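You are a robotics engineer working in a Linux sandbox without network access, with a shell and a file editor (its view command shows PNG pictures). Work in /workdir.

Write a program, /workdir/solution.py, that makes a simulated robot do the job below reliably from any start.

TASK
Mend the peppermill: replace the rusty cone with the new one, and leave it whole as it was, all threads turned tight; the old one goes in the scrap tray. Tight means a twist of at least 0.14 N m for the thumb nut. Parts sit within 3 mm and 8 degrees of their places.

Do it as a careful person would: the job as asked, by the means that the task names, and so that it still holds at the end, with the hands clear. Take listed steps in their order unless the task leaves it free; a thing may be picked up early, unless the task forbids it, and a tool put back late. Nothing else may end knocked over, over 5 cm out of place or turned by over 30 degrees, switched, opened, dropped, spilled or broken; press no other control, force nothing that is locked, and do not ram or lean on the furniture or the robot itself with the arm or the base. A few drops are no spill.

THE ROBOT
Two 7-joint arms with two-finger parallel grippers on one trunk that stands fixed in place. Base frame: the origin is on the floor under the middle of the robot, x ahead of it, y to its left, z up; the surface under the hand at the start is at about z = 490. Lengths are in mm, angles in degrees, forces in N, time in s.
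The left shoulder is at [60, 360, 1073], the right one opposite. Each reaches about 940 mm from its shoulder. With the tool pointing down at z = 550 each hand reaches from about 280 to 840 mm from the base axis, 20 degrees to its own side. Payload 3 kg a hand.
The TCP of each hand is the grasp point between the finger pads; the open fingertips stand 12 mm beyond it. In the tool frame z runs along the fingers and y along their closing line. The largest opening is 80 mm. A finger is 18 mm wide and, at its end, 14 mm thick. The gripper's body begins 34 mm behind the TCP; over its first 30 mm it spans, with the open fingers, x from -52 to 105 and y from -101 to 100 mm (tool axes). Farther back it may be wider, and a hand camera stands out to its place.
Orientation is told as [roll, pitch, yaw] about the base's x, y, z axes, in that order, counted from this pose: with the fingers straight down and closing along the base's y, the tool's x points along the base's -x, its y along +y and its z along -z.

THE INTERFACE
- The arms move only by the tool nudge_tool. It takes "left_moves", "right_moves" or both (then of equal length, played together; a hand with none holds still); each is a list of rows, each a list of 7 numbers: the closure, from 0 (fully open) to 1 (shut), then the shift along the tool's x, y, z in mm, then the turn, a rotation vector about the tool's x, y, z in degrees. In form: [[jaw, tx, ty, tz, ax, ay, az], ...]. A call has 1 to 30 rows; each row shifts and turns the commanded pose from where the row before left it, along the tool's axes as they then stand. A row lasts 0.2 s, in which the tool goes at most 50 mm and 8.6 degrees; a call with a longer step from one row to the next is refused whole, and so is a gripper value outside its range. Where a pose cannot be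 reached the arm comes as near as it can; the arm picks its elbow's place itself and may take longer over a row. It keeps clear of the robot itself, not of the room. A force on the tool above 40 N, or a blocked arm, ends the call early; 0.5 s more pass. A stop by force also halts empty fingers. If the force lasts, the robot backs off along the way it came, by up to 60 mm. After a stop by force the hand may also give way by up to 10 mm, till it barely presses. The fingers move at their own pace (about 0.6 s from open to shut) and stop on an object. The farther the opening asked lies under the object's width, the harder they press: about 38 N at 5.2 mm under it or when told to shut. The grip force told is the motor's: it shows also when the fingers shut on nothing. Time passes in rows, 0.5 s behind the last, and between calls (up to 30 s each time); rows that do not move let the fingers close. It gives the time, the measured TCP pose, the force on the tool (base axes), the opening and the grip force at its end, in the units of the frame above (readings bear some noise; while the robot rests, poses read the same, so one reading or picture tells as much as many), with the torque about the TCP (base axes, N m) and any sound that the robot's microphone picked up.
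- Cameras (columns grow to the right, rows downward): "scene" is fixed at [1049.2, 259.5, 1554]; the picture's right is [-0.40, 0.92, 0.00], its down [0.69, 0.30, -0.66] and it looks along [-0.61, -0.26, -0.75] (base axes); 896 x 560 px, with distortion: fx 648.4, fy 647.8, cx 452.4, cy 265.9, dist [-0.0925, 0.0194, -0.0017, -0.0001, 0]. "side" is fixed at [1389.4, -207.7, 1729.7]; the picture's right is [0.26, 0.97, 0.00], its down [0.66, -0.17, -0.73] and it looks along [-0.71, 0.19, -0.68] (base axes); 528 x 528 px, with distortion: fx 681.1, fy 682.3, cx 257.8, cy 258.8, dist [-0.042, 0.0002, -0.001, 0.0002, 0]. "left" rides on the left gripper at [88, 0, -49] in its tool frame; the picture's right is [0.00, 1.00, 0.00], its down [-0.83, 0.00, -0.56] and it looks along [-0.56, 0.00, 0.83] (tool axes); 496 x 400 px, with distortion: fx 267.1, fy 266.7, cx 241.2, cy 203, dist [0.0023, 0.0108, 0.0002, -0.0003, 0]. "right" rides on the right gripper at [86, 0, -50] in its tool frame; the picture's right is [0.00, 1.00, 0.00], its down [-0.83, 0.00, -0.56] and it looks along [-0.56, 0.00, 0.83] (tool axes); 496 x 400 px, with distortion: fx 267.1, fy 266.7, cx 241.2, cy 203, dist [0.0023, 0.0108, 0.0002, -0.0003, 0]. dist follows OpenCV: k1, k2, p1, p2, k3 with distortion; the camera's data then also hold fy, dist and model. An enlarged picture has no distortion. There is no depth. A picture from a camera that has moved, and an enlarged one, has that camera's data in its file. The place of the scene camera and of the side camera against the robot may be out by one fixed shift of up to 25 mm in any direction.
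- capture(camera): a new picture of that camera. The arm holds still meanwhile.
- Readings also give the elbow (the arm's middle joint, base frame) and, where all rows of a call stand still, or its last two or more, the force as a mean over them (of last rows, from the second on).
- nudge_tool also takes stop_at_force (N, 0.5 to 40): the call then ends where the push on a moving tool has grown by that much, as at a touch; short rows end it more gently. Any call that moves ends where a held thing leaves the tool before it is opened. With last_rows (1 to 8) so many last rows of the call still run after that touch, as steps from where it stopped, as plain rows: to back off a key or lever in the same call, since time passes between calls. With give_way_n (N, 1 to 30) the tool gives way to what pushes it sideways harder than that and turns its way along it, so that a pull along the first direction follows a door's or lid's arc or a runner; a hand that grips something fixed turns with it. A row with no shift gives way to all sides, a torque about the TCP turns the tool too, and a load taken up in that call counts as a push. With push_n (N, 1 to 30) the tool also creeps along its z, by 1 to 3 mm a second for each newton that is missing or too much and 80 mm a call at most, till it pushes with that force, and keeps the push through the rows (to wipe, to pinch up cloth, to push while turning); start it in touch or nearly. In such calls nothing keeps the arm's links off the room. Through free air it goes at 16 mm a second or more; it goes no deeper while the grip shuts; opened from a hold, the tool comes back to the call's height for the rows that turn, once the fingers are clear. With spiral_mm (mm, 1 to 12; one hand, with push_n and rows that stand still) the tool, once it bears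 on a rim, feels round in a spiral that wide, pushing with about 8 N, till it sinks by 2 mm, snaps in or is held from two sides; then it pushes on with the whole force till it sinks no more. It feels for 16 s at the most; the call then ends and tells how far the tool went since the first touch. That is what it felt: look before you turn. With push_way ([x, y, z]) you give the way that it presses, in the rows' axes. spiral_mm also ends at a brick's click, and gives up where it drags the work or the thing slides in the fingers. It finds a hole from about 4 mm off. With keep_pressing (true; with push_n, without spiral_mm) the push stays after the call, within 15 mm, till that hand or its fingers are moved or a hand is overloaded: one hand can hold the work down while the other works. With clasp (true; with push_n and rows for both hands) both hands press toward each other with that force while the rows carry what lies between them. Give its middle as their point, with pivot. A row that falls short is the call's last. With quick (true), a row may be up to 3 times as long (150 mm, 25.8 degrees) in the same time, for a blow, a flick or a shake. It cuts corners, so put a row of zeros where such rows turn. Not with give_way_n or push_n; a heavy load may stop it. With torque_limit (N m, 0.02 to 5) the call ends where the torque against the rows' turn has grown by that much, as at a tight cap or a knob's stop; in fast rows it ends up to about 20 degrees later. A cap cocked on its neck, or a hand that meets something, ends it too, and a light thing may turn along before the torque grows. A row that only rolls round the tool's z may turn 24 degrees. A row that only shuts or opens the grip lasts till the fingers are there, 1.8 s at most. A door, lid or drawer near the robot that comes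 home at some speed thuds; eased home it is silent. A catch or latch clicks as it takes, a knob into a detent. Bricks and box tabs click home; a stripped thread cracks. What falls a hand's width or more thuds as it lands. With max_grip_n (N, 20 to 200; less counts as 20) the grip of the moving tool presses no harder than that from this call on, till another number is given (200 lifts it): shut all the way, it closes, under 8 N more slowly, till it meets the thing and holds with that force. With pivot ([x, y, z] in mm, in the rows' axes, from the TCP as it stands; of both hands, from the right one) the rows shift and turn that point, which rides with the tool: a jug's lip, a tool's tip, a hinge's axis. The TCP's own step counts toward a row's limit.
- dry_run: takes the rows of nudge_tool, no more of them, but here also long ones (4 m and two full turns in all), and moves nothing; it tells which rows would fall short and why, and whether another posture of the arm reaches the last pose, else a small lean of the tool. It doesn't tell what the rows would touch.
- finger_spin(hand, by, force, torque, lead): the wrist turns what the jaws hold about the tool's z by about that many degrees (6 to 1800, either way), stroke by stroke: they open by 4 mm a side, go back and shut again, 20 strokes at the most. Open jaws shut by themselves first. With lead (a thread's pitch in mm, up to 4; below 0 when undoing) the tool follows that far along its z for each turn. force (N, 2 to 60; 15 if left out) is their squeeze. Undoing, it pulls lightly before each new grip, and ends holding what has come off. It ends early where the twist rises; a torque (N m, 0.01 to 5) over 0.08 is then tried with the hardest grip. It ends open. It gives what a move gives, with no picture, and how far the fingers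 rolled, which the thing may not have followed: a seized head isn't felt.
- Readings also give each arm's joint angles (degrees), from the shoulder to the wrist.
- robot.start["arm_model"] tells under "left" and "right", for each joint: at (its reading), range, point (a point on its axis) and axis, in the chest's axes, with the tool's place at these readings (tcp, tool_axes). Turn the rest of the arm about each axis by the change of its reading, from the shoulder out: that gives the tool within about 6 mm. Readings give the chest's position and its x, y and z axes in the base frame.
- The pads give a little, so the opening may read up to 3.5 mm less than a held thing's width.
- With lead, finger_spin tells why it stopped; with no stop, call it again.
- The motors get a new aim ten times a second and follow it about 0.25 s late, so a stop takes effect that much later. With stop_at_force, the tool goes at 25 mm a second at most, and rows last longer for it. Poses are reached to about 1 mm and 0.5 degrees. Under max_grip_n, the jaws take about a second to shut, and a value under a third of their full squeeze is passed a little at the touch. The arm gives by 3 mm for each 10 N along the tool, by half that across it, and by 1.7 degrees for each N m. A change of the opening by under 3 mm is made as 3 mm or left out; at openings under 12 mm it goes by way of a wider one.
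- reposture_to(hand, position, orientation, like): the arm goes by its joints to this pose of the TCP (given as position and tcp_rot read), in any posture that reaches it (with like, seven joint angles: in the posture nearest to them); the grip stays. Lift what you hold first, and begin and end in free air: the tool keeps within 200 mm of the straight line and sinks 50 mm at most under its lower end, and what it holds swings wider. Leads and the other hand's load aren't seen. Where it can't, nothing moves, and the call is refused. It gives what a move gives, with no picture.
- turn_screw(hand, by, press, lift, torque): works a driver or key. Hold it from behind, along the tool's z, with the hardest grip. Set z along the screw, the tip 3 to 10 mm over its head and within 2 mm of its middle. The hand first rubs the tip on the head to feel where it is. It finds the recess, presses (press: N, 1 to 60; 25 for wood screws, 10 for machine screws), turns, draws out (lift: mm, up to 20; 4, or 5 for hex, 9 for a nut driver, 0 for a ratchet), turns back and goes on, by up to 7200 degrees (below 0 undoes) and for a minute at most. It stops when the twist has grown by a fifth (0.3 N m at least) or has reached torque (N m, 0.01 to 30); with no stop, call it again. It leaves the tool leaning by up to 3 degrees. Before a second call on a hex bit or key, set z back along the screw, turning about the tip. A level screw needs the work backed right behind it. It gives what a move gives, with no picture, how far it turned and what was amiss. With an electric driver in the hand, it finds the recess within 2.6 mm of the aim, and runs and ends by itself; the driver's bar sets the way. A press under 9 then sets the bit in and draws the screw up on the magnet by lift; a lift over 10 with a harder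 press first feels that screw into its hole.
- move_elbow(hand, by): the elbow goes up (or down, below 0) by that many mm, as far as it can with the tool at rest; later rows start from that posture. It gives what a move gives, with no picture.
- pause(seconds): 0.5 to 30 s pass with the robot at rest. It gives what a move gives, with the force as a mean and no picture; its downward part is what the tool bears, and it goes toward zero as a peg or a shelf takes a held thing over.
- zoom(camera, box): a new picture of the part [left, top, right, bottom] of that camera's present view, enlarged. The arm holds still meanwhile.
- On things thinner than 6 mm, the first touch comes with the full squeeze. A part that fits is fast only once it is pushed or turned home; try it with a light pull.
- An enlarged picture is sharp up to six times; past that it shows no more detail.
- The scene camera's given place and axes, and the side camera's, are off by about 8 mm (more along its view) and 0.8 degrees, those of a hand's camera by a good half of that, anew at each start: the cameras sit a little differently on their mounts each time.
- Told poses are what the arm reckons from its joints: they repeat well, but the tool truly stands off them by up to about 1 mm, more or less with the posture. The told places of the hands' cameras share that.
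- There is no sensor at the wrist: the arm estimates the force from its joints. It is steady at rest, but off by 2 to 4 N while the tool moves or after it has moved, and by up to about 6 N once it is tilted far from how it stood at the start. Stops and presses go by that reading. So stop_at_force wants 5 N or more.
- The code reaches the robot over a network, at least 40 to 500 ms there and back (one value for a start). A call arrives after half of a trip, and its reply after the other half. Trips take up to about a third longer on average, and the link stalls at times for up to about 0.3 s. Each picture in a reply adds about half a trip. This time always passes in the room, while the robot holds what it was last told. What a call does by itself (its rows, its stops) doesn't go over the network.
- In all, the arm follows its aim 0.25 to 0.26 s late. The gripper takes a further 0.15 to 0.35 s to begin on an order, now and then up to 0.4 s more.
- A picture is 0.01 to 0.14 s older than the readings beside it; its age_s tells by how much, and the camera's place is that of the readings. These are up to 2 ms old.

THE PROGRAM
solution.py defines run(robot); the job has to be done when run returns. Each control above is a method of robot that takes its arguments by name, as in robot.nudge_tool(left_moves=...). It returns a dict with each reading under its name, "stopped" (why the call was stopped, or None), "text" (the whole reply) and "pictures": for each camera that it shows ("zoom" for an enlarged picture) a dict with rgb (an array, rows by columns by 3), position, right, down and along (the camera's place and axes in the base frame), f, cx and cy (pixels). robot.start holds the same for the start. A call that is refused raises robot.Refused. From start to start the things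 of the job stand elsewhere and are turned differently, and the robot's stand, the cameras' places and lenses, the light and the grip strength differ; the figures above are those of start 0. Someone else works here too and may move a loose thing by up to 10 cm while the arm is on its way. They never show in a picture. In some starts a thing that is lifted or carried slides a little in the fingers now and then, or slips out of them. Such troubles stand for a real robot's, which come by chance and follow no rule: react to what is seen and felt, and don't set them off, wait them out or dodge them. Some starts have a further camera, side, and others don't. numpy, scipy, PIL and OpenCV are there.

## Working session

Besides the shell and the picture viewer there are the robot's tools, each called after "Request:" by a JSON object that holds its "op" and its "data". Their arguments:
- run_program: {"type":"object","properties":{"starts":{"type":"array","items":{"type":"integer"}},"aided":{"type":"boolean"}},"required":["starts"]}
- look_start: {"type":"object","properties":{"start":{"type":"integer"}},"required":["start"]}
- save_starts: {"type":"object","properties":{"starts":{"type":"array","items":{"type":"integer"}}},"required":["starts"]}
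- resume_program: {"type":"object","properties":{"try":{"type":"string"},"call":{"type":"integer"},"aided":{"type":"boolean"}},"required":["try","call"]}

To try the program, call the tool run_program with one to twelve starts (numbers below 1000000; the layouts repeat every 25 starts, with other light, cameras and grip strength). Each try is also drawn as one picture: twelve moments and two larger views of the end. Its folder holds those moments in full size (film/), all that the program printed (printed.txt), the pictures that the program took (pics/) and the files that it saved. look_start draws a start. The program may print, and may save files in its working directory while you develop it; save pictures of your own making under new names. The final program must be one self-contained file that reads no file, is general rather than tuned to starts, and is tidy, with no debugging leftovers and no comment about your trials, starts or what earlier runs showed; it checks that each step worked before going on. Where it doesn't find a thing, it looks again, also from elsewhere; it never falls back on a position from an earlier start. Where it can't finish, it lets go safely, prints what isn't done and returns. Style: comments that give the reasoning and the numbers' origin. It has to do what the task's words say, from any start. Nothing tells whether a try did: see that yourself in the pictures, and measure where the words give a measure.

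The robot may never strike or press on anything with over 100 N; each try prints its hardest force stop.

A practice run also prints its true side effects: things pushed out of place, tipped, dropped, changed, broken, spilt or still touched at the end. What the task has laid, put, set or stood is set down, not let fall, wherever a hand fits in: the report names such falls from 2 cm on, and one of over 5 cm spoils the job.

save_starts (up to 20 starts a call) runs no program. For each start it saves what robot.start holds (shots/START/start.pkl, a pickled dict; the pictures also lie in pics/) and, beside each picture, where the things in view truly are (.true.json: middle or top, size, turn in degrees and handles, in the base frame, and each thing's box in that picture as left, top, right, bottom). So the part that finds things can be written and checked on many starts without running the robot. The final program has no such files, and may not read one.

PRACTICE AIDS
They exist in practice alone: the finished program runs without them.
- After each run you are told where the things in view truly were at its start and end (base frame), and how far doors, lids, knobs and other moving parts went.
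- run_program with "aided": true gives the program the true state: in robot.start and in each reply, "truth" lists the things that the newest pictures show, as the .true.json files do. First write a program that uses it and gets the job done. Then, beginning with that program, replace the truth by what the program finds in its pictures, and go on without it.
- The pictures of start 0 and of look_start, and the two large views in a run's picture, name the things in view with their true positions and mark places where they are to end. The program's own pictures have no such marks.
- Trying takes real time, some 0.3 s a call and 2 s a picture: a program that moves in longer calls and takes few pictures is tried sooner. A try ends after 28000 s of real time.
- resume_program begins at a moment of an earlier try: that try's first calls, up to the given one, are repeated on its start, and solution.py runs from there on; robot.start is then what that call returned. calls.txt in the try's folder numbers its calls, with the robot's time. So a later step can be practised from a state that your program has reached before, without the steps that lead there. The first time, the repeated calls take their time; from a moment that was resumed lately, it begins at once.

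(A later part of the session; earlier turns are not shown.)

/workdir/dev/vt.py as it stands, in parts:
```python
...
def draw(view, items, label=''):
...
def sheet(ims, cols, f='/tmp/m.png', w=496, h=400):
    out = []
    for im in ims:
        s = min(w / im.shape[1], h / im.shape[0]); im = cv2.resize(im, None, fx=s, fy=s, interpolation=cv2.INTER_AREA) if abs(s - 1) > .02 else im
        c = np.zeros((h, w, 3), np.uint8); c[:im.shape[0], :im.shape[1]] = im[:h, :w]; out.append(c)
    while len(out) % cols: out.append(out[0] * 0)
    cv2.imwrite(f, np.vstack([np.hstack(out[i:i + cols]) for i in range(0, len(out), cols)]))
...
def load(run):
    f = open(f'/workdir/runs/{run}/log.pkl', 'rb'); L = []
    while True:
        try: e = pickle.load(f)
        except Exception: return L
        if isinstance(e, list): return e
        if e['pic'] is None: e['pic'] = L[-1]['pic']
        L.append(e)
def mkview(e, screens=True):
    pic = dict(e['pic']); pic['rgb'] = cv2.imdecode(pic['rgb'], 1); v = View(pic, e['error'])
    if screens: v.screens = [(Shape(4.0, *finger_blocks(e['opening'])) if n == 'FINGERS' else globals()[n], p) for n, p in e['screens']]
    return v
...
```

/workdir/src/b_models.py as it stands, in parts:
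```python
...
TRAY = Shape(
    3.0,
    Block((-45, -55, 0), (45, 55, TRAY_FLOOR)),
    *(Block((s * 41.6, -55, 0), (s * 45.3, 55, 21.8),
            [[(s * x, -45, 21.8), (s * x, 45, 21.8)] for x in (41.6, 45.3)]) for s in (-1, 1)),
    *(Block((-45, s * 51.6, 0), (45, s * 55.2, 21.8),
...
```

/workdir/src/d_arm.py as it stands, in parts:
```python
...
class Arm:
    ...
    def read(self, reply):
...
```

```bash
cd /workdir && cat > dev/rec.sh <<'EOF'
#!/bin/bash
for d in runs/$1; do echo "== $d"; grep -h "INJECT\|LYING\|SETBACK\|FAILURE\|PLAN\|FOOTING [^0]\|turn_over\|END\|Traceback\|GRASP.*askew [1-9]\|GRASP.* t[1-9][0-9]" $d/log.txt | sed -e 's/\.[0-9][0-9]\([] ]\)/\1/g; s/  */ /g; s/\.0,/,/g; s/\.0\]/]/g; s/score 0 /score 0 /' | cut -c1-${2:-200}; done
EOF
sed -i 's/s\/\\.\[0-9\]\[0-9\]\\(\[\] \]\\)\/\\1\/g; /s\/\\([0-9][0-9]\\)\\.[0-9][0-9]\\([] ]\\)\/\\1\\2\/g; /' dev/rec.sh; chmod +x dev/rec.sh; dev/rec.sh '022_*'
```

```text
== runs/022_start1
26|59 LYING scrap tray at [802. -96. 793.] score 0.34 [725 -77 776 y90.1 t19.1] gap -8.9 truth [729, -72, 795] tilt 0 off [-3.6 -1.9 -7.9] 8s
30|71 LYING scrap tray at [667. -77. 793.] score 0.51 [728 -70 783 y90.9 t0] gap -1.1 truth [729, -72, 795] tilt 0 off [-0.2 1. -0.7] 11s
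34|86 LYING scrap tray at [719. 37. 793.] score 0.23 [695 27 763 y0.2 t0] gap -6.7 truth [729, -72, 795] tilt 0 off [-33.2 99.7 -20.3] 9s
38|101 LYING scrap tray at [644. 62. 793.] score 0.25 [695 26 763 y-179.8 t0] gap -7.5 truth [729, -72, 795] tilt 0 off [-34. 98.7 -21. ] 10s
42|117 LYING scrap tray at [932. 87. 793.] score 0.13 [990 72 792 y-179.3 t14.5] gap -3.4 truth [729, -72, 795] tilt 0 off [258.5 143.9 7.6] 13s
46|132 LYING scrap tray at [779. 63. 897.] score 0.21 [789 15 891 y88.3 t0] gap -4.2 truth [729, -72, 795] tilt 0 off [ 60.9 87. 107.3] 11s
52|150 LYING new cone at [775. 272. 793.] score 0.56 [765 272 785 y48.0 t0] gap 1.2 truth [765, 272, 806] tilt 0 off [0.8 0.3 1.8] 17s
56|169 LYING new cone at [927. 288. 793.] score 0.17 [941 322 787 y93.8 t83] gap 0.3 truth [765, 272, 806] tilt 0 off [198.3 52.3 -15.9] 20s
60|186 LYING new cone at [702. 154. 793.] score -0.16 [680 101 788 y66.2 t104.1] gap -9.5 truth [765, 272, 806] tilt 0 off [ -65.7 -180.8 -22.8] 15s
64|201 LYING new cone at [748. 142. 897.] score 0.30 [725 161 920 y91.7 t118] gap -0.6 truth [765, 272, 806] tilt 0 off [ -19.7 -110.4 104.3] 15s
68|219 LYING new cone at [677. 304. 793.] score 0.13 [674 291 814 y-58.7 t126.3] gap -0.5 truth [765, 272, 806] tilt 0 off [-105.4 10.3 -4.9] 14s
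72|237 LYING new cone at [787. 175. 793.] score -0.31 [837 117 777 y-129.9 t87] gap -9.9 truth [765, 272, 806] tilt 0 off [ 56. -140.1 -27.5] 12s
76|252 LYING new cone at [803. 118. 897.] score 0.24 [821 138 915 y-115.6 t120] gap -2.6 truth [765, 272, 806] tilt 0 off [ 38.9 -125.3 98.6] 10s
80|266 LYING new cone at [764. 103. 949.] score 0.21 [807 68 951 y-113.3 t77.2] gap 0.8 truth [765, 272, 806] tilt 0 off [ 22.4 -194.8 150.3] 12s
84|284 LYING new cone at [650. 189. 793.] score 0.14 [645 227 799 y-94.9 t115.5] gap -0.7 truth [765, 272, 806] tilt 0 off [-138.9 -43.1 -16.4] 14s
88|300 LYING new cone at [724. 88. 897.] score 0.38 [732 20 910 y156.1 t79.9] gap 0.3 truth [765, 272, 806] tilt 0 off [ -23.6 -231.6 108.4] 13s
146|421 INJECT thumb nut 16 of 21 at [-159 47 67]
148|428 SETBACK the thumb nut slipped out of the fingers
155|441 LYING thumb nut at [595. 156. 793.] score 0.74 [603 151 772 y-120.1 t0] gap 1.6 truth [603, 151, 781] tilt 0 off [-0. 0.1 2.3] 10s
190|519 INJECT setting wheel 5 of 17 at [-123 89 197.5 ]
192|525 SETBACK the setting wheel slipped out of the fingers
199|540 LYING setting wheel at [638. 190. 793.] score 0.71 [639 188 778 y-77.8 t25.2] gap -0.1 truth [637, 188, 782] tilt 25 off [0.2 0.4 1.2] 10s
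199|540 PLAN proper_grasp none 0.0
202|555 PLAN proper_grasp none 0.0
204|559 GRASP setting wheel [639 189 778 y-85.3 t25.1] tool [636 188 791 5.25 0.39 -29.1 ] askew 4 truth [637, 188, 782] tilt 25 off [-0. 1.1 0.6]
281|711 INJECT bridge 1 of 26 at [-255 95 129. ]
283|714 SETBACK the bridge slipped out of the fingers
290|728 LYING bridge at [502. 218. 792.] score 0.71 [511 201 770 y111.6 t0] gap 0.5 truth [512, 201, 776] tilt 0 off [-0. 0.4 1.4] 19s
314|791 INJECT setting wheel 20 of 28 at [-33 23.1 190]
316|798 SETBACK the setting wheel slipped out of the fingers
326|815 LYING setting wheel at [749. 143. 897.] score 0.68 [728 129 902 y90.1 t0] gap -0.1 truth [729, 129, 907] tilt 0 off [-0.1 0.2 0.6] 8s
494|1108 END rss 184 cpu 160 real 749
== runs/022_start10
26|53 LYING scrap tray at [746. -83. 792.] score 0.65 [677 -46 782 y87.7 t0] gap -1.5 truth [678, -46, 795] tilt 0 off [-0. -0.3 -1.7] 7s
32|70 LYING new cone at [737. 339. 792.] score 0.59 [739 343 787 y176.2 t103.7] gap 0.9 truth [741, 366, 782] tilt 104 off [-0.6 -0.8 0.4] 13s
36|86 LYING new cone at [891. 304. 792.] score 0.14 [883 334 802 y-80.2 t134] gap -2.5 truth [741, 366, 782] tilt 104 off [127. -35.4 5.2] 15s
40|102 LYING new cone at [662. 114. 792.] score 0.18 [611 146 801 y87.1 t91.2] gap 0.7 truth [741, 366, 782] tilt 104 off [-107.6 -220.4 18.9] 13s
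44|116 LYING new cone at [707. 109. 896.] score 0.30 [692 134 910 y89.5 t114.4] gap -2.1 truth [741, 366, 782] tilt 104 off [ -28.9 -231.7 119.1] 16s
48|133 LYING new cone at [767. 107. 896.] score 0.27 [739 141 914 y-2.2 t92] gap -2.9 truth [741, 366, 782] tilt 104 off [ -2.6 -246. 131.7] 16s
52|149 LYING new cone at [736. 78. 948.] score 0.21 [716 58 924 y4.6 t77.4] gap -1.3 truth [741, 366, 782] tilt 104 off [ -22.8 -329.3 147. ] 19s
56|166 LYING new cone at [607. 119. 792.] score 0.25 [613 151 800 y87.6 t102.3] gap -0.4 truth [741, 366, 782] tilt 104 off [-105.6 -215.5 13.8] 16s
60|182 LYING new cone at [705. 49. 896.] score 0.24 [661 22 882 y176.6 t109.2] gap -0.2 truth [741, 366, 782] tilt 104 off [ -78. -323.1 93.7] 13s
64|197 LYING new cone at [765. 47. 896.] score 0.24 [751 76 923 y-4.7 t76.6] gap -3.9 truth [741, 366, 782] tilt 104 off [ 8.5 -311.3 146.3] 10s
68|211 LYING new cone at [659. 22. 792.] score 0.11 [643 15 798 y71.7 t82.5] gap -1.8 truth [741, 366, 782] tilt 104 off [ -76.8 -357.5 19.8] 12s
140|348 INJECT crank 14 of 24 at [-173 112 197.5 ]
142|354 SETBACK the crank slipped out of the fingers
149|370 LYING crank at [613. 302. 792.] score 0.19 [618 309 781 y-92.1 t105.3] gap -7.3 truth [526, 162, 783] tilt 78 off [ 71.4 108.2 -6.5] 28s
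153|402 LYING crank at [497. 169. 792.] score 0.67 [564 184 782 y-177.2 t79] gap 1.0 truth [526, 162, 783] tilt 78 off [-0.1 0.6 0.9] 33s
153|402 PLAN proper_grasp none 0.0
155|429 GRASP crank [564 183 781 y-176.9 t77.9] tool [486 148.5 787 -84 42 -1.77] askew 36 truth [526, 162, 783] tilt 78 off [ 0.1 -0.6 -0.7]
212|538 INJECT rusty cone 11 of 15 at [ -57 -124 137.1 ]
214|543 SETBACK the rusty cone slipped out of the fingers
221|557 LYING rusty cone at [695. 7. 792.] score 0.25 [710 -3.58 810 y-1.9 t87.2] gap -1.8 truth [678, -47, 810] tilt 0 off [31.7 21.5 1.7] 12s
225|574 LYING rusty cone at [609. -54. 792.] score 0.32 [638 -45 800 y-5.8 t74.1] gap -1.6 truth [678, -47, 810] tilt 0 off [-41.1 -19.8 -3.1] 11s
229|590 LYING rusty cone at [678. -46. 800.] score 0.71 [677 -46 787 y72.0 t0] gap 1.3 truth [678, -47, 810] tilt 0 off [-0.1 0.1 -0.3] 12s
245|620 PLAN proper_grasp none 0.0
248|629 GRASP new cone [738 344 787 y175.8 t103.9] tool [741 382 787 86 -43 4.76] askew 60 truth [741, 366, 782] tilt 104 off [-0.9 -0.2 0.2]
254|637 FOOTING 15
283|692 INJECT bridge 3 of 16 at [-271 -14 191]
285|695 SETBACK the bridge slipped out of the fingers
292|708 LYING bridge at [461. 81. 791.] score 0.63 [464 62 770 y88.2 t0] gap 1.0 truth [464, 62, 776] tilt 0 off [0.3 0. 1. ] 20s
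300|738 SETBACK the fingers did not close on the bridge
300|738 PLAN proper_grasp none 0.0
308|753 LYING bridge at [386. 133. 791.] score 0.66 [387 115 770 y87.7 t0] gap 1.1 truth [388, 115, 776] tilt 0 off [-0.2 0.1 1.1] 18s
349|838 INJECT crank 4 of 21 at [-176 111 190.5 ]
351|841 SETBACK the crank slipped out of the fingers
358|856 LYING crank at [560. 191. 791.] score 0.77 [562 190 771 y-179.0 t2.5] gap 1.6 truth [523, 189, 789] tilt 3 off [-0.6 0.5 0.6] 26s
510|1104 END rss 206 cpu 225 real 807
== runs/022_start4
26|52 LYING scrap tray at [713. -31. 793.] score 0.60 [772 -27 785 y90.6 t0] gap 1.0 truth [775, -28, 795] tilt 0 off [-2.1 0.6 1.5] 6s
32|68 LYING new cone at [814. 389. 793.] score 0.56 [828 367 788 y178.5 t103.6] gap 0.8 truth [829, 389, 782] tilt 104 off [-0.1 -0.2 1.2] 13s
36|86 LYING new cone at [706. 333. 793.] score 0.13 [693 303 799 y-82.3 t113.7] gap -2.1 truth [829, 389, 782] tilt 104 off [-155.5 -88.8 8.2] 15s
40|101 LYING new cone at [720. 185. 793.] score 0.11 [700 151 778 y89.8 t87.1] gap -8.4 truth [829, 389, 782] tilt 104 off [-106.4 -237.9 -1.9] 13s
44|116 LYING new cone at [972. 330. 793.] score 0.19 [969 349 799 y178.4 t105.6] gap 0.4 truth [829, 389, 782] tilt 104 off [140.7 -18.8 11.3] 17s
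48|134 LYING new cone at [826. 195. 897.] score 0.18 [846 122 890 y168.3 t104.9] gap -1.2 truth [829, 389, 782] tilt 104 off [ 22.1 -246.1 102.7] 17s
52|148 LYING new cone at [766. 194. 897.] score 0.36 [796 228 897 y0.6 t92.1] gap -4.4 truth [829, 389, 782] tilt 104 off [ -31.8 -182.7 114.8] 17s
56|165 LYING new cone at [797. 164. 949.] score 0.22 [798 163 943 y29.8 t114.6] gap -3.5 truth [829, 389, 782] tilt 104 off [ -21.1 -243.3 152.7] 15s
60|181 LYING new cone at [827. 135. 897.] score 0.20 [844 111 902 y-86.0 t103.8] gap -1.2 truth [829, 389, 782] tilt 104 off [ -5.6 -278.9 115.4] 11s
64|195 LYING new cone at [767. 134. 897.] score 0.18 [793 100 887 y-90.5 t78] gap -1.0 truth [829, 389, 782] tilt 104 off [ -56.9 -288.8 110.5] 11s
135|325 INJECT crank 3 of 24 at [-19 14 197.5 ]
137|330 SETBACK the crank slipped out of the fingers
147|347 LYING crank at [716. 192. 793.] score 0.10 [693 287 788 y-89.5 t84.3] gap -7.0 truth [705, 28, 788] tilt 141 off [ 9.2 220.6 -5.4] 25s
151|378 LYING crank at [727. 36. 793.] score 0.70 [664 11 789 y7.5 t139.8] gap -1.1 truth [705, 28, 788] tilt 141 off [0.7 0.6 0.6] 32s
151|378 PLAN proper_grasp none 0.0
154|408 GRASP crank [664 11 789 y8.1 t141.6] tool [745 40 803 73 4.66 -6.1 ] askew 148 truth [705, 28, 788] tilt 141 off [0.7 0.3 0.5]
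160|416 FOOTING None
160|416 DO turn_over crank
197|502 INJECT setting wheel 9 of 29 at [-77 -20.2 197.5 ]
199|508 SETBACK the setting wheel slipped out of the fingers
209|524 LYING setting wheel at [621. 152. 793.] score 0.59 [621 153 771 y-147.5 t0] gap 0.7 truth [621, 154, 775] tilt 0 off [ 0.1 -0.9 1.2] 10s
213|540 LYING setting wheel at [701. -53. 793.] score 0.22 [727 -75 779 y0.1 t77.8] gap -8.4 truth [621, 154, 775] tilt 0 off [ 106.8 -234.9 5.8] 11s
217|555 LYING setting wheel at [766. 131. 897.] score 0.36 [757 87 872 y-178.3 t106.6] gap -0.4 truth [621, 154, 775] tilt 0 off [136.5 -61.2 95.9] 12s
221|571 LYING setting wheel at [765. 191. 897.] score 0.15 [794 214 903 y179.8 t90] gap -0.5 truth [621, 154, 775] tilt 0 off [173.7 65.6 128.1] 11s
225|586 LYING setting wheel at [699. 326. 793.] score 0.19 [729 357 797 y0.2 t78] gap 2.8 truth [621, 154, 775] tilt 0 off [108.5 198.6 23.1] 13s
229|601 LYING setting wheel at [796. 162. 949.] score 0.22 [797 181 961 y-84.0 t81.4] gap 2.0 truth [621, 154, 775] tilt 0 off [171.6 26.7 187.4] 10s
233|616 LYING setting wheel at [695. 67. 793.] score 0.17 [725 83 814 y-178.8 t93.4] gap 1.4 truth [621, 154, 775] tilt 0 off [104.4 -65.1 39.4] 10s
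237|629 LYING setting wheel at [716. 202. 793.] score 0.30 [738 207 791 y-88.4 t97.5] gap -7.5 truth [621, 154, 775] tilt 0 off [112.5 53.7 15.4] 9s
241|642 LYING setting wheel at [694. 275. 793.] score 0.22 [712 309 800 y-90.0 t80.5] gap -2.3 truth [621, 154, 775] tilt 0 off [ 86.9 155. 25.9] 10s
245|657 LYING setting wheel at [826. 132. 897.] score 0.18 [843 117 889 y-132.1 t102.5] gap 0.3 truth [621, 154, 775] tilt 0 off [218.6 -32.9 113.4] 10s
289|746 PLAN proper_grasp none 0.0
292|756 GRASP new cone [828 367 788 y178.5 t103.7] tool [829 405 787 88 -35 0.64] askew 68 truth [829, 389, 782] tilt 104 off [-0.1 0.2 1. ]
298|764 FOOTING 24
344|853 INJECT setting wheel 0 of 17 at [-173 -46 86]
346|856 SETBACK the setting wheel slipped out of the fingers
353|869 LYING setting wheel at [618. 116. 793.] score 0.58 [621 114 771 y29.8 t0] gap 0.2 truth [621, 115, 775] tilt 0 off [ 0.1 -0. 1.6] 11s
357|885 LYING setting wheel at [698. -55. 793.] score 0.18 [736 -53 816 y-89.5 t64.8] gap -1.4 truth [621, 115, 775] tilt 0 off [ 111.1 -168.3 44. ] 10s
361|900 LYING setting wheel at [691. 317. 793.] score 0.25 [723 333 805 y-180.0 t87] gap 2.5 truth [621, 115, 775] tilt 0 off [102.4 223.6 30.4] 11s
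365|916 LYING setting wheel at [692. 94. 793.] score 0.15 [684 65 796 y86.9 t65.7] gap -1.3 truth [621, 115, 775] tilt 0 off [ 67.9 -49.8 24. ] 11s
369|932 LYING setting wheel at [691. 275. 793.] score 0.14 [711 285 790 y-89.9 t81] gap -6.8 truth [621, 115, 775] tilt 0 off [ 85.4 170.9 16.6] 12s
373|948 LYING setting wheel at [693. 191. 793.] score 0.30 [714 157 802 y-89.9 t79.3] gap 0.0 truth [621, 115, 775] tilt 0 off [88.2 42.6 28.3] 10s
377|963 LYING setting wheel at [692. 44. 793.] score 0.15 [684 31 796 y91.7 t64] gap -0.9 truth [621, 115, 775] tilt 0 off [ 68.1 -83. 24.1] 10s
381|978 LYING setting wheel at [766. 131. 897.] score 0.31 [756 87 870 y-178.5 t106.5] gap -0.8 truth [621, 115, 775] tilt 0 off [135.3 -23.1 93.9] 10s
385|993 LYING setting wheel at [764. 191. 897.] score 0.19 [789 214 908 y-179.0 t88.5] gap -0.8 truth [621, 115, 775] tilt 0 off [168.9 104.5 133.8] 10s
389|1008 LYING setting wheel at [795. 161. 949.] score 0.21 [797 181 962 y-82.4 t82.3] gap 2.3 truth [621, 115, 775] tilt 0 off [171.8 65.7 188.5] 12s
413|1055 INJECT crank 6 of 19 at [-134 97 190]
415|1058 SETBACK the crank slipped out of the fingers
422|1073 LYING crank at [699. 321. 793.] score 0.34 [657 264 773 y-157.8 t2.5] gap 1.6 truth [620, 248, 789] tilt 3 off [0.2 1.6 2.7] 25s
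426|1104 LYING crank at [638. 265. 793.] score 0.69 [657 263 772 y-156.6 t2.5] gap 0.3 truth [620, 248, 789] tilt 3 off [-0.1 -0.8 1.4] 31s
565|1339 END rss 208 cpu 308 real 968
== runs/022_start6
26|62 LYING scrap tray at [ 818. -147. 793.] score 0.39 [734 -117 787 y6.0 t0] gap -2.0 truth [742, -129, 795] tilt 0 off [-7.5 11.7 2.9] 8s
30|76 LYING scrap tray at [704. -80. 793.] score 0.46 [745 -135 770 y95.8 t7.2] gap -7.0 truth [742, -129, 795] tilt 0 off [ 3.5 -4.8 -13.4] 11s
34|91 LYING scrap tray at [790. 123. 793.] score 0.17 [858 208 796 y97.2 t11.1] gap -1.9 truth [742, -129, 795] tilt 0 off [118.2 336. 12. ] 11s
38|106 LYING scrap tray at [937. -54. 793.] score 0.21 [886 -9.79 791 y3.9 t0] gap -1.8 truth [742, -129, 795] tilt 0 off [144.3 119.2 7.6] 10s
42|120 LYING scrap tray at [746. -24. 897.] score 0.27 [758 -55 873 y-172.8 t7.8] gap -4.0 truth [742, -129, 795] tilt 0 off [15.1 74.1 88.9] 11s
46|135 LYING scrap tray at [637. 42. 793.] score 0.36 [698 -34 762 y-173.9 t0] gap -8.0 truth [742, -129, 795] tilt 0 off [-44. 94.3 -21.5] 13s
52|155 LYING new cone at [811. 127. 793.] score 0.58 [798 134 785 y132.0 t0] gap 0.9 truth [799, 134, 806] tilt 0 off [-0.3 0.3 1.5] 17s
56|173 LYING new cone at [905. 251. 793.] score 0.18 [913 253 815 y-90.9 t130.4] gap -2.5 truth [799, 134, 806] tilt 0 off [ 97.8 121.4 -4.7] 20s
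60|192 LYING new cone at [639. 94. 793.] score 0.11 [651 49 800 y95.4 t103.7] gap -7.4 truth [799, 134, 806] tilt 0 off [-126.1 -82.3 -10.2] 17s
64|210 LYING new cone at [786. 51. 897.] score 0.24 [793 79 907 y-77.9 t117.5] gap 0.8 truth [799, 134, 806] tilt 0 off [-24.9 -59.6 91.3] 15s
68|228 LYING new cone at [680. 242. 793.] score 0.13 [720 261 790 y-73.8 t61.2] gap 1.1 truth [799, 134, 806] tilt 0 off [-97.5 122.6 -4.8] 13s
72|246 LYING new cone at [729. 34. 897.] score 0.30 [706 53 904 y107.4 t118.2] gap 0.9 truth [799, 134, 806] tilt 0 off [-73.9 -75.1 88.2] 11s
76|261 LYING new cone at [766. 14. 949.] score 0.20 [794 -37 945 y-164.5 t105.5] gap -1.5 truth [799, 134, 806] tilt 0 off [ -10.6 -151.1 133.6] 12s
80|278 LYING new cone at [804. -6. 897.] score 0.19 [767 -5.33 914 y1.6 t66.3] gap -2.7 truth [799, 134, 806] tilt 0 off [ -30.9 -159.5 116.9] 10s
84|292 LYING new cone at [746. -24. 897.] score 0.29 [724 -42 912 y96.2 t117.5] gap -3.8 truth [799, 134, 806] tilt 0 off [ -55. -174.1 96.5] 11s
141|410 INJECT thumb nut 5 of 15 at [-175 47 191]
143|415 SETBACK the thumb nut slipped out of the fingers
150|430 LYING thumb nut at [583. 65. 792.] score 0.76 [590 61 771 y100.2 t0] gap 1.4 truth [591, 62, 781] tilt 0 off [-0. -0.1 1.8] 12s
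158|454 SETBACK the thumb nut slipped out of the fingers
165|469 LYING thumb nut at [584. 63. 792.] score 0.74 [592 58 771 y100.1 t0] gap 1.1 truth [593, 58, 781] tilt 0 off [-0.3 0.2 1.5] 11s
188|522 INJECT crank 8 of 17 at [-192.2 -30 197.5 ]
190|528 SETBACK the crank slipped out of the fingers
197|541 LYING crank at [563. -18. 792.] score 0.58 [564 -18 771 y-72.6 t2.5] gap 1.2 truth [576, -57, 789] tilt 3 off [ 0.4 -0.2 1.1] 26s
201|575 LYING crank at [662. -68. 792.] score 0.39 [770 -75 802 y-173.8 t90.4] gap -1.5 truth [576, -57, 789] tilt 3 off [157.3 -42.7 11.3] 35s
205|609 LYING crank at [583. -86. 792.] score 0.61 [564 -18 771 y-72.7 t2.5] gap 1.1 truth [576, -57, 789] tilt 3 off [ 0.2 -0.6 1. ] 33s
240|708 SETBACK the bridge slipped out of the fingers
247|722 LYING bridge at [485. 62. 793.] score 0.77 [494 44 770 y106.5 t0] gap -0.0 truth [494, 45, 776] tilt 0 off [ 0.2 -0.1 1. ] 20s
275|799 LYING scrap tray at [ 680. -143. 792.] score 0.66 [741 -128 782 y96.3 t0] gap -1.6 truth [742, -129, 795] tilt 0 off [-0. 0.5 -1.1] 9s
359|964 INJECT thumb nut 1 of 14 at [-175 46 131]
361|967 SETBACK the thumb nut slipped out of the fingers
368|982 LYING thumb nut at [584. 65. 792.] score 0.77 [591 60 771 y120.1 t0] gap 1.4 truth [592, 60, 781] tilt 0 off [-0.4 0.5 1.7] 9s
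466|1165 END rss 204 cpu 214 real 803
```

```bash
cd /workdir && cat > /tmp/a.py <<'EOF'
exec(open('/workdir/dev/vt.py').read())
ims=[]
for run in ('022_start6','022_start1'):
    L=[e for e in load(run) if e.get('thing')=='scrap tray'][:5]
    for e in L:
        v=mkview(e); ims.append(draw(v,[(TRAY,e['pose'])] if e['tag']=='sweep' else [],'%s %d'%(e['tag'],e['call'])))
sheet(ims,5,w=372,h=300)
EOF
python3 /tmp/a.py
```

```text
(no output)
```

View /tmp/m.png

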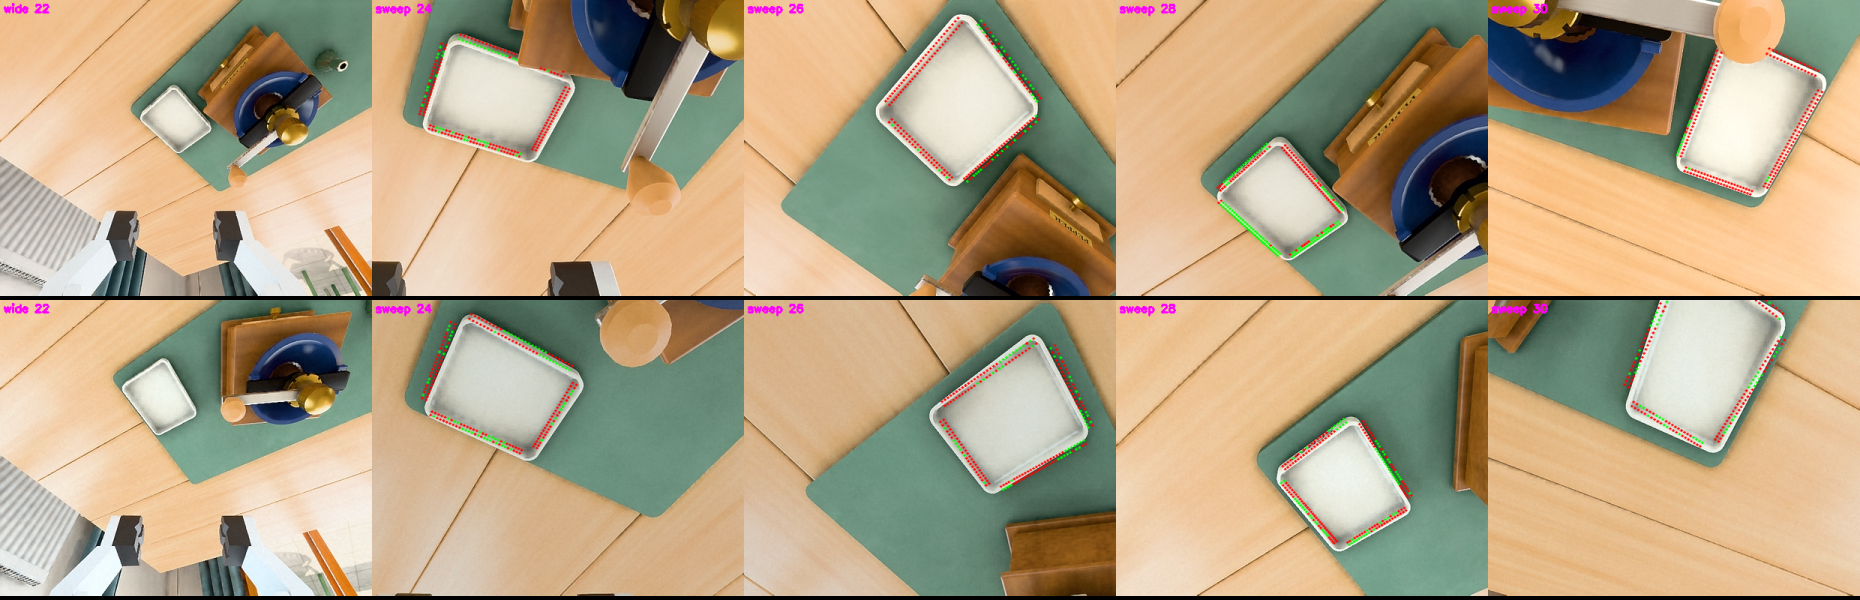

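```bash
cd /workdir; ls; ls src dev runs | head -120; wc -l src/*.py; cat dev/build.sh
```

```text
__pycache__
dev
pics
runs
shots
solution.py
src
start0
dev:
base.py
build.sh
cal_009_start0.pkl
cal_009_start3.pkl
debug.py
e1.py
e2.py
e3.py
e4.py
e5.py
e6.py
e7.py
e8.py
fallback_019.py
g_proto.py
h1.py
h2.py
lg.sh
meas.py
meas2.py
meas3.py
mont.py
p1.py
p2.py
p3.py
p4.py
rec.sh
sub.py
t1.py
t2.py
t3.py
t4.py
t5.py
vt.py

runs:
003_start0
004_start0
005_start0
006_start0
007_start0
008_start0
009_start0
009_start3
010_start0
010_start10
010_start16
010_start4
011_start0
011_start10
011_start4
012_start0
012_start3
013_start0
013_start10
013_start8
014_start0
014_start10
014_start8
015_start0
015_start10
015_start8
016_start0
016_start1
016_start2
016_start4
016_start6
016_start8
017_start11
017_start12
017_start13
017_start14
017_start15
017_start17
017_start18
017_start19
017_start23
017_start5
017_start7
017_start9
018_start20
018_start21
018_start22
018_start24
018_start25
018_start26
018_start27
018_start28
018_start29
018_start30
018_start31
018_start32
019_start1000
019_start1001
019_start1002
019_start1003
019_start1004
019_start1005
019_start1006
019_start1007
019_start1008
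019_start1009
020_start0
021_start0
021_start1
021_start11
021_start12
021_start13
021_start2
021_start3
021_start5
021_start6
021_start7
021_start8
021_start9
022_start1
022_start10
022_start4
022_start6
  191 src/a_geometry.py
   73 src/b2_parts.py
   74 src/b_models.py
  289 src/c_vision.py
  120 src/d_arm.py
  429 src/e_eyes.py
  618 src/f_job.py
 1794 total
#!/bin/bash
cd /workdir; cat src/a_geometry.py src/b_models.py src/b2_parts.py src/c_vision.py src/d_arm.py src/e_eyes.py $(ls src/f_job.py 2>/dev/null) "$@" > solution.py; python3 -m py_compile solution.py && wc -l solution.py
```

```bash
cd /workdir; cat src/a_geometry.py src/b_models.py src/b2_parts.py
```

```text
"""Mend the peppermill with the left arm and its hand camera.

The mill is a stack on a fixed spindle: cone, bridge, setting wheel, crank, thumb nut. Only the
nut has a thread. The program unscrews it, lays the upper four parts out on the table, stands the
rusty cone in the scrap tray, and builds the stack up again over the new cone.

The metal parts mirror their surroundings, so their colour says little. They are found by their
edges instead: a model of each thing is fitted to the edges in enlarged pictures. Lengths are in
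mm and angles in degrees; a pose is a 4 x 4 matrix from a thing's own frame to the base frame.
"""
import contextlib
import itertools
import math
from dataclasses import dataclass, field

import cv2
import numpy as np
from numpy.lib.stride_tricks import sliding_window_view
from scipy.ndimage import map_coordinates
from scipy.spatial.transform import Rotation


class Failure(Exception):
    """A step cannot be finished."""


class Setback(Exception):
    """A step went wrong in a way that a new look and a new attempt may mend."""


# ---------------------------------------------------------------------------------------- poses

def shift(x=0.0, y=0.0, z=0.0):
    pose = np.eye(4)
    pose[:3, 3] = x, y, z
    return pose


def turn(x=0.0, y=0.0, z=0.0):
    """The pose that turns by this rotation vector."""
    pose = np.eye(4)
    pose[:3, :3] = cv2.Rodrigues(np.radians([x, y, z]))[0]
    return pose


def apply(pose, points):
    return np.asarray(points) @ pose[:3, :3].T + pose[:3, 3]


def varied(pose, change):
    """The pose shifted by change[:3] along its own axes and turned by change[3:] about them."""
    return pose @ shift(*change[:3]) @ turn(*change[3:6])


def wrap(angle, period=360.0):
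    return (angle + period / 2) % period - period / 2


def bearing(vector):
    return math.degrees(math.atan2(vector[1], vector[0]))


def tilt(pose):
    return math.degrees(math.acos(np.clip(pose[2, 2], -1, 1)))


def apart(a, b):
    """The level distance between two poses."""
    return float(np.linalg.norm(a[:2, 3] - b[:2, 3]))


inv = np.linalg.inv


# --------------------------------------------------------------------------------------- shapes

def segment(a, b, step):
    """Points and directions along a straight edge."""
    count = max(1, round(np.linalg.norm(b - a) / step))
    return a + (np.arange(count)[:, None] + 0.5) / count * (b - a), np.tile(b - a, (count, 1))


class Lathe:
    """A turned body. Its profile lists (radius, height) upward; rings are its sharp edges."""

    def __init__(self, profile, rings, bore=-99.0, at=(0.0, 0.0), outline=True):
        self.radii, self.heights = np.array(profile, float).T
        self.bores = np.broadcast_to(bore, len(profile))
        self.rings, self.outline = rings, outline
        self.at = np.array([*at, 0.0])

    def gap(self, points):
        """Roughly the distance of points from the body; below zero inside it."""
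        x, y, z = np.moveaxis(points - self.at, -1, 0)
        r = np.hypot(x, y)
        return np.maximum.reduce([r - np.interp(z, self.heights, self.radii),
                                  np.interp(z, self.heights, self.bores) - r,
                                  self.heights[0] - z, z - self.heights[-1]])

    def _arc(self, radius, height, a):
        return (self.at + np.c_[radius * np.cos(a), radius * np.sin(a), 0 * a + height],
                np.c_[-np.sin(a), np.cos(a), 0 * a])

    def _circle(self, radius, height, step):
        count = max(8, int(2 * np.pi * radius / step))
        return self._arc(radius, height, np.linspace(0, 2 * np.pi, count, endpoint=False))

    def surface(self, step):
        count = 2 + int((self.heights[-1] - self.heights[0]) / step)
        heights = np.linspace(self.heights[0], self.heights[-1], count)
        return np.vstack([self._circle(np.interp(z, self.heights, self.radii), z, step)[0]
                          for z in heights])

    def edges(self, eye, step):
        """Points and directions of the rings, and of the outline as seen from the eye."""
        found = [self._circle(radius, height, step) for radius, height in self.rings]
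        if not self.outline:
            return found
        x, y, z = eye - self.at
        toward, slopes = math.atan2(y, x), np.diff(self.radii) / np.diff(self.heights)
        # The line of sight grazes each face of the profile this far round from the eye's side.
        grazes = np.arccos(np.clip((self.radii[1:] + slopes * (z - self.heights[1:]))
                                   / max(math.hypot(x, y), 1e-6), -1, 1))
        for k, side in itertools.product(range(len(slopes)), (-1, 1)):
            ends = np.c_[self.radii, self.heights][k:k + 2]
            if 0 < grazes[k] < np.pi:
                a = toward + side * grazes[k]
                found.append(segment(*(self.at + [r * np.cos(a), r * np.sin(a), h]
                                       for r, h in ends), step))
            # From one face to the next, the outline runs along the corner between them.
            radius, height = ends[0]
            if k and slopes[k] < slopes[k - 1] and (radius, height) not in self.rings:
                a = np.arange(*sorted(grazes[k - 1:k + 1]), step / radius)
                found.append(self._arc(radius, height, toward + side * a))
        return found


class Block:
    """A box between two corners; lines lists its sharp edges as pairs of end points."""

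    def __init__(self, low, high, lines=()):
        self.low, self.high = np.minimum(low, high), np.maximum(low, high)
        self.lines = np.array(lines, float)

    def gap(self, points):
        return np.maximum(self.low - points, points - self.high).max(axis=-1)

    def outside(self, point):
        """The same for one point, as seen from above."""
        return np.maximum(self.low - point, point - self.high)[:2].max()

    def surface(self, step):
        ticks = [np.linspace(a, b, 2 + int((b - a) / step)) for a, b in zip(self.low, self.high)]
        points = np.stack(np.meshgrid(*ticks), -1).reshape(-1, 3)
        return points[self.gap(points) > -1e-6]

    def edges(self, eye, step):
        return [segment(a, b, step) for a, b in self.lines]


class Shape:
    """A thing as a set of pieces; step is the spacing of the points taken along its edges."""

    def __init__(self, step, *pieces):
        self.step, self.pieces = step, pieces
        self.round = len(pieces) == 1
        self.points = np.vstack([piece.surface(min(4 * step, 8.0)) for piece in pieces])
        self.middle = (self.points.min(axis=0) + self.points.max(axis=0)) / 2
        self.size = float(np.linalg.norm(self.points - self.middle, axis=1).max())

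    def gap(self, points):
        return np.min([piece.gap(points) for piece in self.pieces], axis=0)

    def hides(self, points, eye):
        """Which points the shape hides from the eye, all in the shape's own frame."""
        rays = eye - points
        length = np.linalg.norm(rays, axis=1, keepdims=True)
        rays = rays / length
        # Each ray is probed inside the shape's bounding ball, most finely near its start.
        nearest = ((self.middle - points) * rays).sum(axis=1, keepdims=True)
        first = np.clip(nearest - self.size, 0.4, length)
        last = np.clip(nearest + self.size, 0.4, length)
        t = first + (last - first) * np.linspace(0, 1, 24) ** 1.5
        return (self.gap(points[:, None] + t[..., None] * rays[:, None]) < -0.2).any(axis=1)

    def edges(self, eye, coarse=1.0):
        """Points and directions of the edges that can be seen from the eye."""
        found = [e for piece in self.pieces for e in piece.edges(eye, self.step * coarse)]
        points, directions = (np.vstack(column) for column in zip(*found))
        seen = ~self.hides(points, eye)
        return points[seen], directions[seen]


def rails(x0, x1, half, z):
    """The two long edges of a bar along x."""
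    return [[(x0, y, z), (x1, y, z)] for y in (-half, half)]


def frame(half_x, half_y, z, corner):
    """The four sides of a rectangle, short of its rounded corners."""
    return (rails(corner - half_x, half_x - corner, half_y, z)
            + [[(x, corner - half_y, z), (x, half_y - corner, z)] for x in (-half_x, half_x)])


# Sizes are measured on the things themselves, in enlarged pictures from several sides. Each
# frame has its origin on the axis at the thing's foot, z upward and x along the bar or arm.
RIM, SPINDLE_TIP, BOARD_THICKNESS, TRAY_FLOOR = 118.0, 164.0, 14.0, 4.0
HOPPER_RADIUS, KNOB = 52.0, 80.0
MILL = Shape(
    3.0,
    Block((-64, -64, 0), (64, 64, 85), frame(64, 64, 85, 8)),
    Block((-7, -74, 10), (7, 74, 40)),   # the drawer's knob, on whichever side it is
    Lathe([(22, 85), (40, 98), (52, 114), (52, RIM)], [(52, RIM), (46, RIM)],
          bore=(20, 32, 43, 46), outline=False),
    *(Block((x * 44, y * 12, RIM), (x * 54, y * 18, RIM + 6))   # the lugs beside the bridge
      for x in (-1, 1) for y in (-1, 1)),
    Lathe([(4, 85), (4, SPINDLE_TIP)], [], outline=False))
TRAY = Shape(
    3.0,
    Block((-45, -55, 0), (45, 55, TRAY_FLOOR)),
    *(Block((s * 41.6, -55, 0), (s * 45.3, 55, 21.8),
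            [[(s * x, -45, 21.8), (s * x, 45, 21.8)] for x in (41.6, 45.3)]) for s in (-1, 1)),
    *(Block((-45, s * 51.6, 0), (45, s * 55.2, 21.8),
            [[(-35, s * y, 21.8), (35, s * y, 21.8)] for y in (51.6, 55.2)]) for s in (-1, 1)))
TRAY_INSIDE = Block((-41.6, -51.6, TRAY_FLOOR), (41.6, 51.6, 21.8))
CONE = Shape(
    0.8,
    Lathe([(16.7, 0), (16.7, 4), (8.4, 23.5), (7.5, 24.5), (7.5, 42.9), (6.5, 44)],
          [(16.7, 0), (7.5, 42.9), (6.5, 44), (4.3, 44)], bore=4.3))
BRIDGE = Shape(
    1.0,
    Lathe([(14.5, 0), (14.5, 12.2), (14, 13)],
          [(14.5, 0.2), (14.5, 12.2), (14, 13), (9, 13), (8.2, 11.6), (8.2, 0)], bore=8.2),
    *(Block((s * 9, -10.9, 0), (s * 56, 10.9, 6),
            [line for z in (0.2, 6) for line in rails(s * 9, s * 52, 10.9, z)]
            + [[(s * 56, -7, z), (s * 56, 7, z)] for z in (0.2, 6)]) for s in (-1, 1)))
WHEEL = Shape(
    1.0,
    Lathe([(18, 0), (18, 9.3), (17.4, 10)],
          [(18, 0.5), (18, 9.3), (17.4, 10), (5.15, 10), (4.35, 9.15), (4.7, 0)], bore=4.35))
CRANK = Shape(
    1.0,
    Lathe([(11.9, 0), (11.9, 13.2), (11.4, 14)],
          [(11.9, 0.4), (11.9, 13.2), (11.4, 14), (5.05, 14), (4.3, 13.15), (4.6, 0)], bore=4.3),
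    Block((12, -6.1, 4.0), (87, 6.1, 7.2), rails(12, 86, 6.1, 4.0) + rails(12, 86, 6.1, 7.2)),
    Lathe([(4.5, 7.2), (6.5, 14), (11.5, 26.9), (10.8, 34.9), (4.8, 39.9)],
          [(10.8, 34.9), (4.8, 39.9)], at=(KNOB, 0)))
NUT = Shape(
    0.7,
    Lathe([(13.6, 0), (13.6, 14.5), (13.4, 15.5), (10.8, 18.5), (8.8, 20.4), (5.5, 21.7),
           (2, 22.3)], [(5.1, 0), (13.45, 1.1), (13.4, 15.5)]))

PADS_OFF = 0.37   # the pads' middle plane lies this far along the tool's y


def fingers(opening):
    """The dark finger pads in the tool frame, with the edges that the hand camera sees."""
    pads = []
    for side in (-1, 1):
        inner, outer = (PADS_OFF + side * (opening / 2 + d) for d in (0.0, 9.3))
        first, last = inner + side * 2, outer - side * 2
        pads.append(Block((-9, inner, -5.85), (9, outer, 9), [
            [(9, first, 9), (9, last, 9)], [(9, first, -5.85), (9, last, -5.85)],
            [(-9, first, -5.85), (-9, last, -5.85)], [(9, outer, -5), (9, outer, 8)]]))
    return Shape(0.5, *pads)


def finger_blocks(opening):
    """The whole fingers in the tool frame; they thicken outward toward the palm."""
    return [Block((-half, side * opening / 2, z0), (half, side * (opening / 2 + thick), z1))
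            for side in (-1, 1) for half, thick, z0, z1 in ((9, 15, -6, 12), (11, 27, -34, -6))]


# The rest of the hand as the fixed cameras show it, each part grown by 4 mm: the palm in two
# steps, a block on its back, the camera in two steps, and the wrist.
PALM = Shape(2.0, Block((-23, -104, -66), (23, 104, -31)), Block((-34, -104, -127), (34, 104, -63)),
             Block((-56, -20, -86), (0, 20, -42)), Block((0, -21, -102), (111, 21, -58)),
             Block((68, -21, -58), (101, 21, -46)), Block((-48, -48, -180), (48, 92, -106)))
BOARD = Shape(10.0, Block((-215, -150, 0), (215, 150, BOARD_THICKNESS)))


def hand_points(opening):
    return np.vstack([PALM.points] + [block.surface(6.0) for block in finger_blocks(opening)])


def attitudes(yaws, pitches, rolls):
    return [turn(z=yaw) @ turn(y=pitch) @ turn(x=roll)
            for yaw, pitch, roll in itertools.product(yaws, pitches, rolls)]


ALL_ROUND, ACROSS = tuple(range(0, 360, 15)), (0, 180)


@dataclass(eq=False)
class Thing:
    name: str
    shape: Shape
    attitudes: list       # samples of the ways in which it may come to lie
    seat: float = 0.0     # the height of its foot in the mill
    period: int = 360     # the turn after which it looks the same on the spindle
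    grip: float = 0.0     # the TCP's height over its foot
    skews: tuple = ALL_ROUND   # yaws of the tool against it at which the fingers fit
    handles: tuple = ()   # (point, skews) of each shank or bar by which it can be carried
    rest: np.ndarray = field(default_factory=shift)   # how it stands on a level top

    def span(self, hold):
        """Middle and width of what is between the pads; they give by 0.8 mm in all."""
        x, y, z = apply(hold, self.shape.points).T
        y = y[(abs(x) < 9) & (abs(y) < 30) & (abs(z - 3) < 9)]
        return ((y.max() + y.min()) / 2, y.max() - y.min() - 0.8) if len(y) else (0.0, 0.0)

    def clears(self, hold):
        """Whether nothing but the pads touches it when it is held like this."""
        points, width = apply(hold, self.shape.points), self.span(hold)[1]
        return width > 10 and all(block.gap(points).min() > 0
                                  for block in [*finger_blocks(width + 3), *PALM.pieces])


# The fingertips stand 12 mm beyond the TCP and are kept 1.5 mm or more over the part's foot.
# Bridge and cones are held higher, so that the palm stays over the spindle's tip.
nut = Thing('thumb nut', NUT, attitudes(range(0, 360, 20), [0], range(5, 180, 15)),
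            156.0, 15, 14.5, handles=[((0, 0, 8), ALL_ROUND)])
crank = Thing('crank', CRANK, attitudes(range(0, 360, 6), (-12, 0, 12), range(-80, 280, 20)),
              142.0, 360, 13.5, (0, -20, 20),
              [((KNOB, 0, 31), ALL_ROUND), ((0, 0, 8), ALL_ROUND), ((35, 0, 6), ACROSS)],
              shift(z=0.8) @ turn(y=2.5))
# The wheel is the same on both faces.
wheel = Thing('setting wheel', WHEEL, attitudes(ALL_ROUND, [0], range(0, 91, 15)),
              132.0, 45, 13.5, handles=[((0, 0, 5), ALL_ROUND)])
bridge = Thing('bridge', BRIDGE, attitudes(range(0, 180, 6), range(-24, 25, 12), range(0, 360, 30)),
               RIM, 180, 14.5, ACROSS, [((x, 0, 6), ACROSS) for x in (0, 27, -27, 44, -44)])
old_cone, new_cone = (Thing(name, CONE, attitudes(range(0, 360, 12), [0], range(0, 136, 15)),
                            88.0, 15, 45.0, handles=[((0, 0, 39), ALL_ROUND)])
                      for name in ('rusty cone', 'new cone'))
tray = Thing('scrap tray', TRAY, attitudes(range(0, 180, 4), [0], [0]))
NUT_WIDTH = 26.2   # the opening that is read when the pads hold the nut
PITCH = 1.25       # of the spindle's M8 thread
THREAD = 7.5       # how far the nut rises from its seat till it is free
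```

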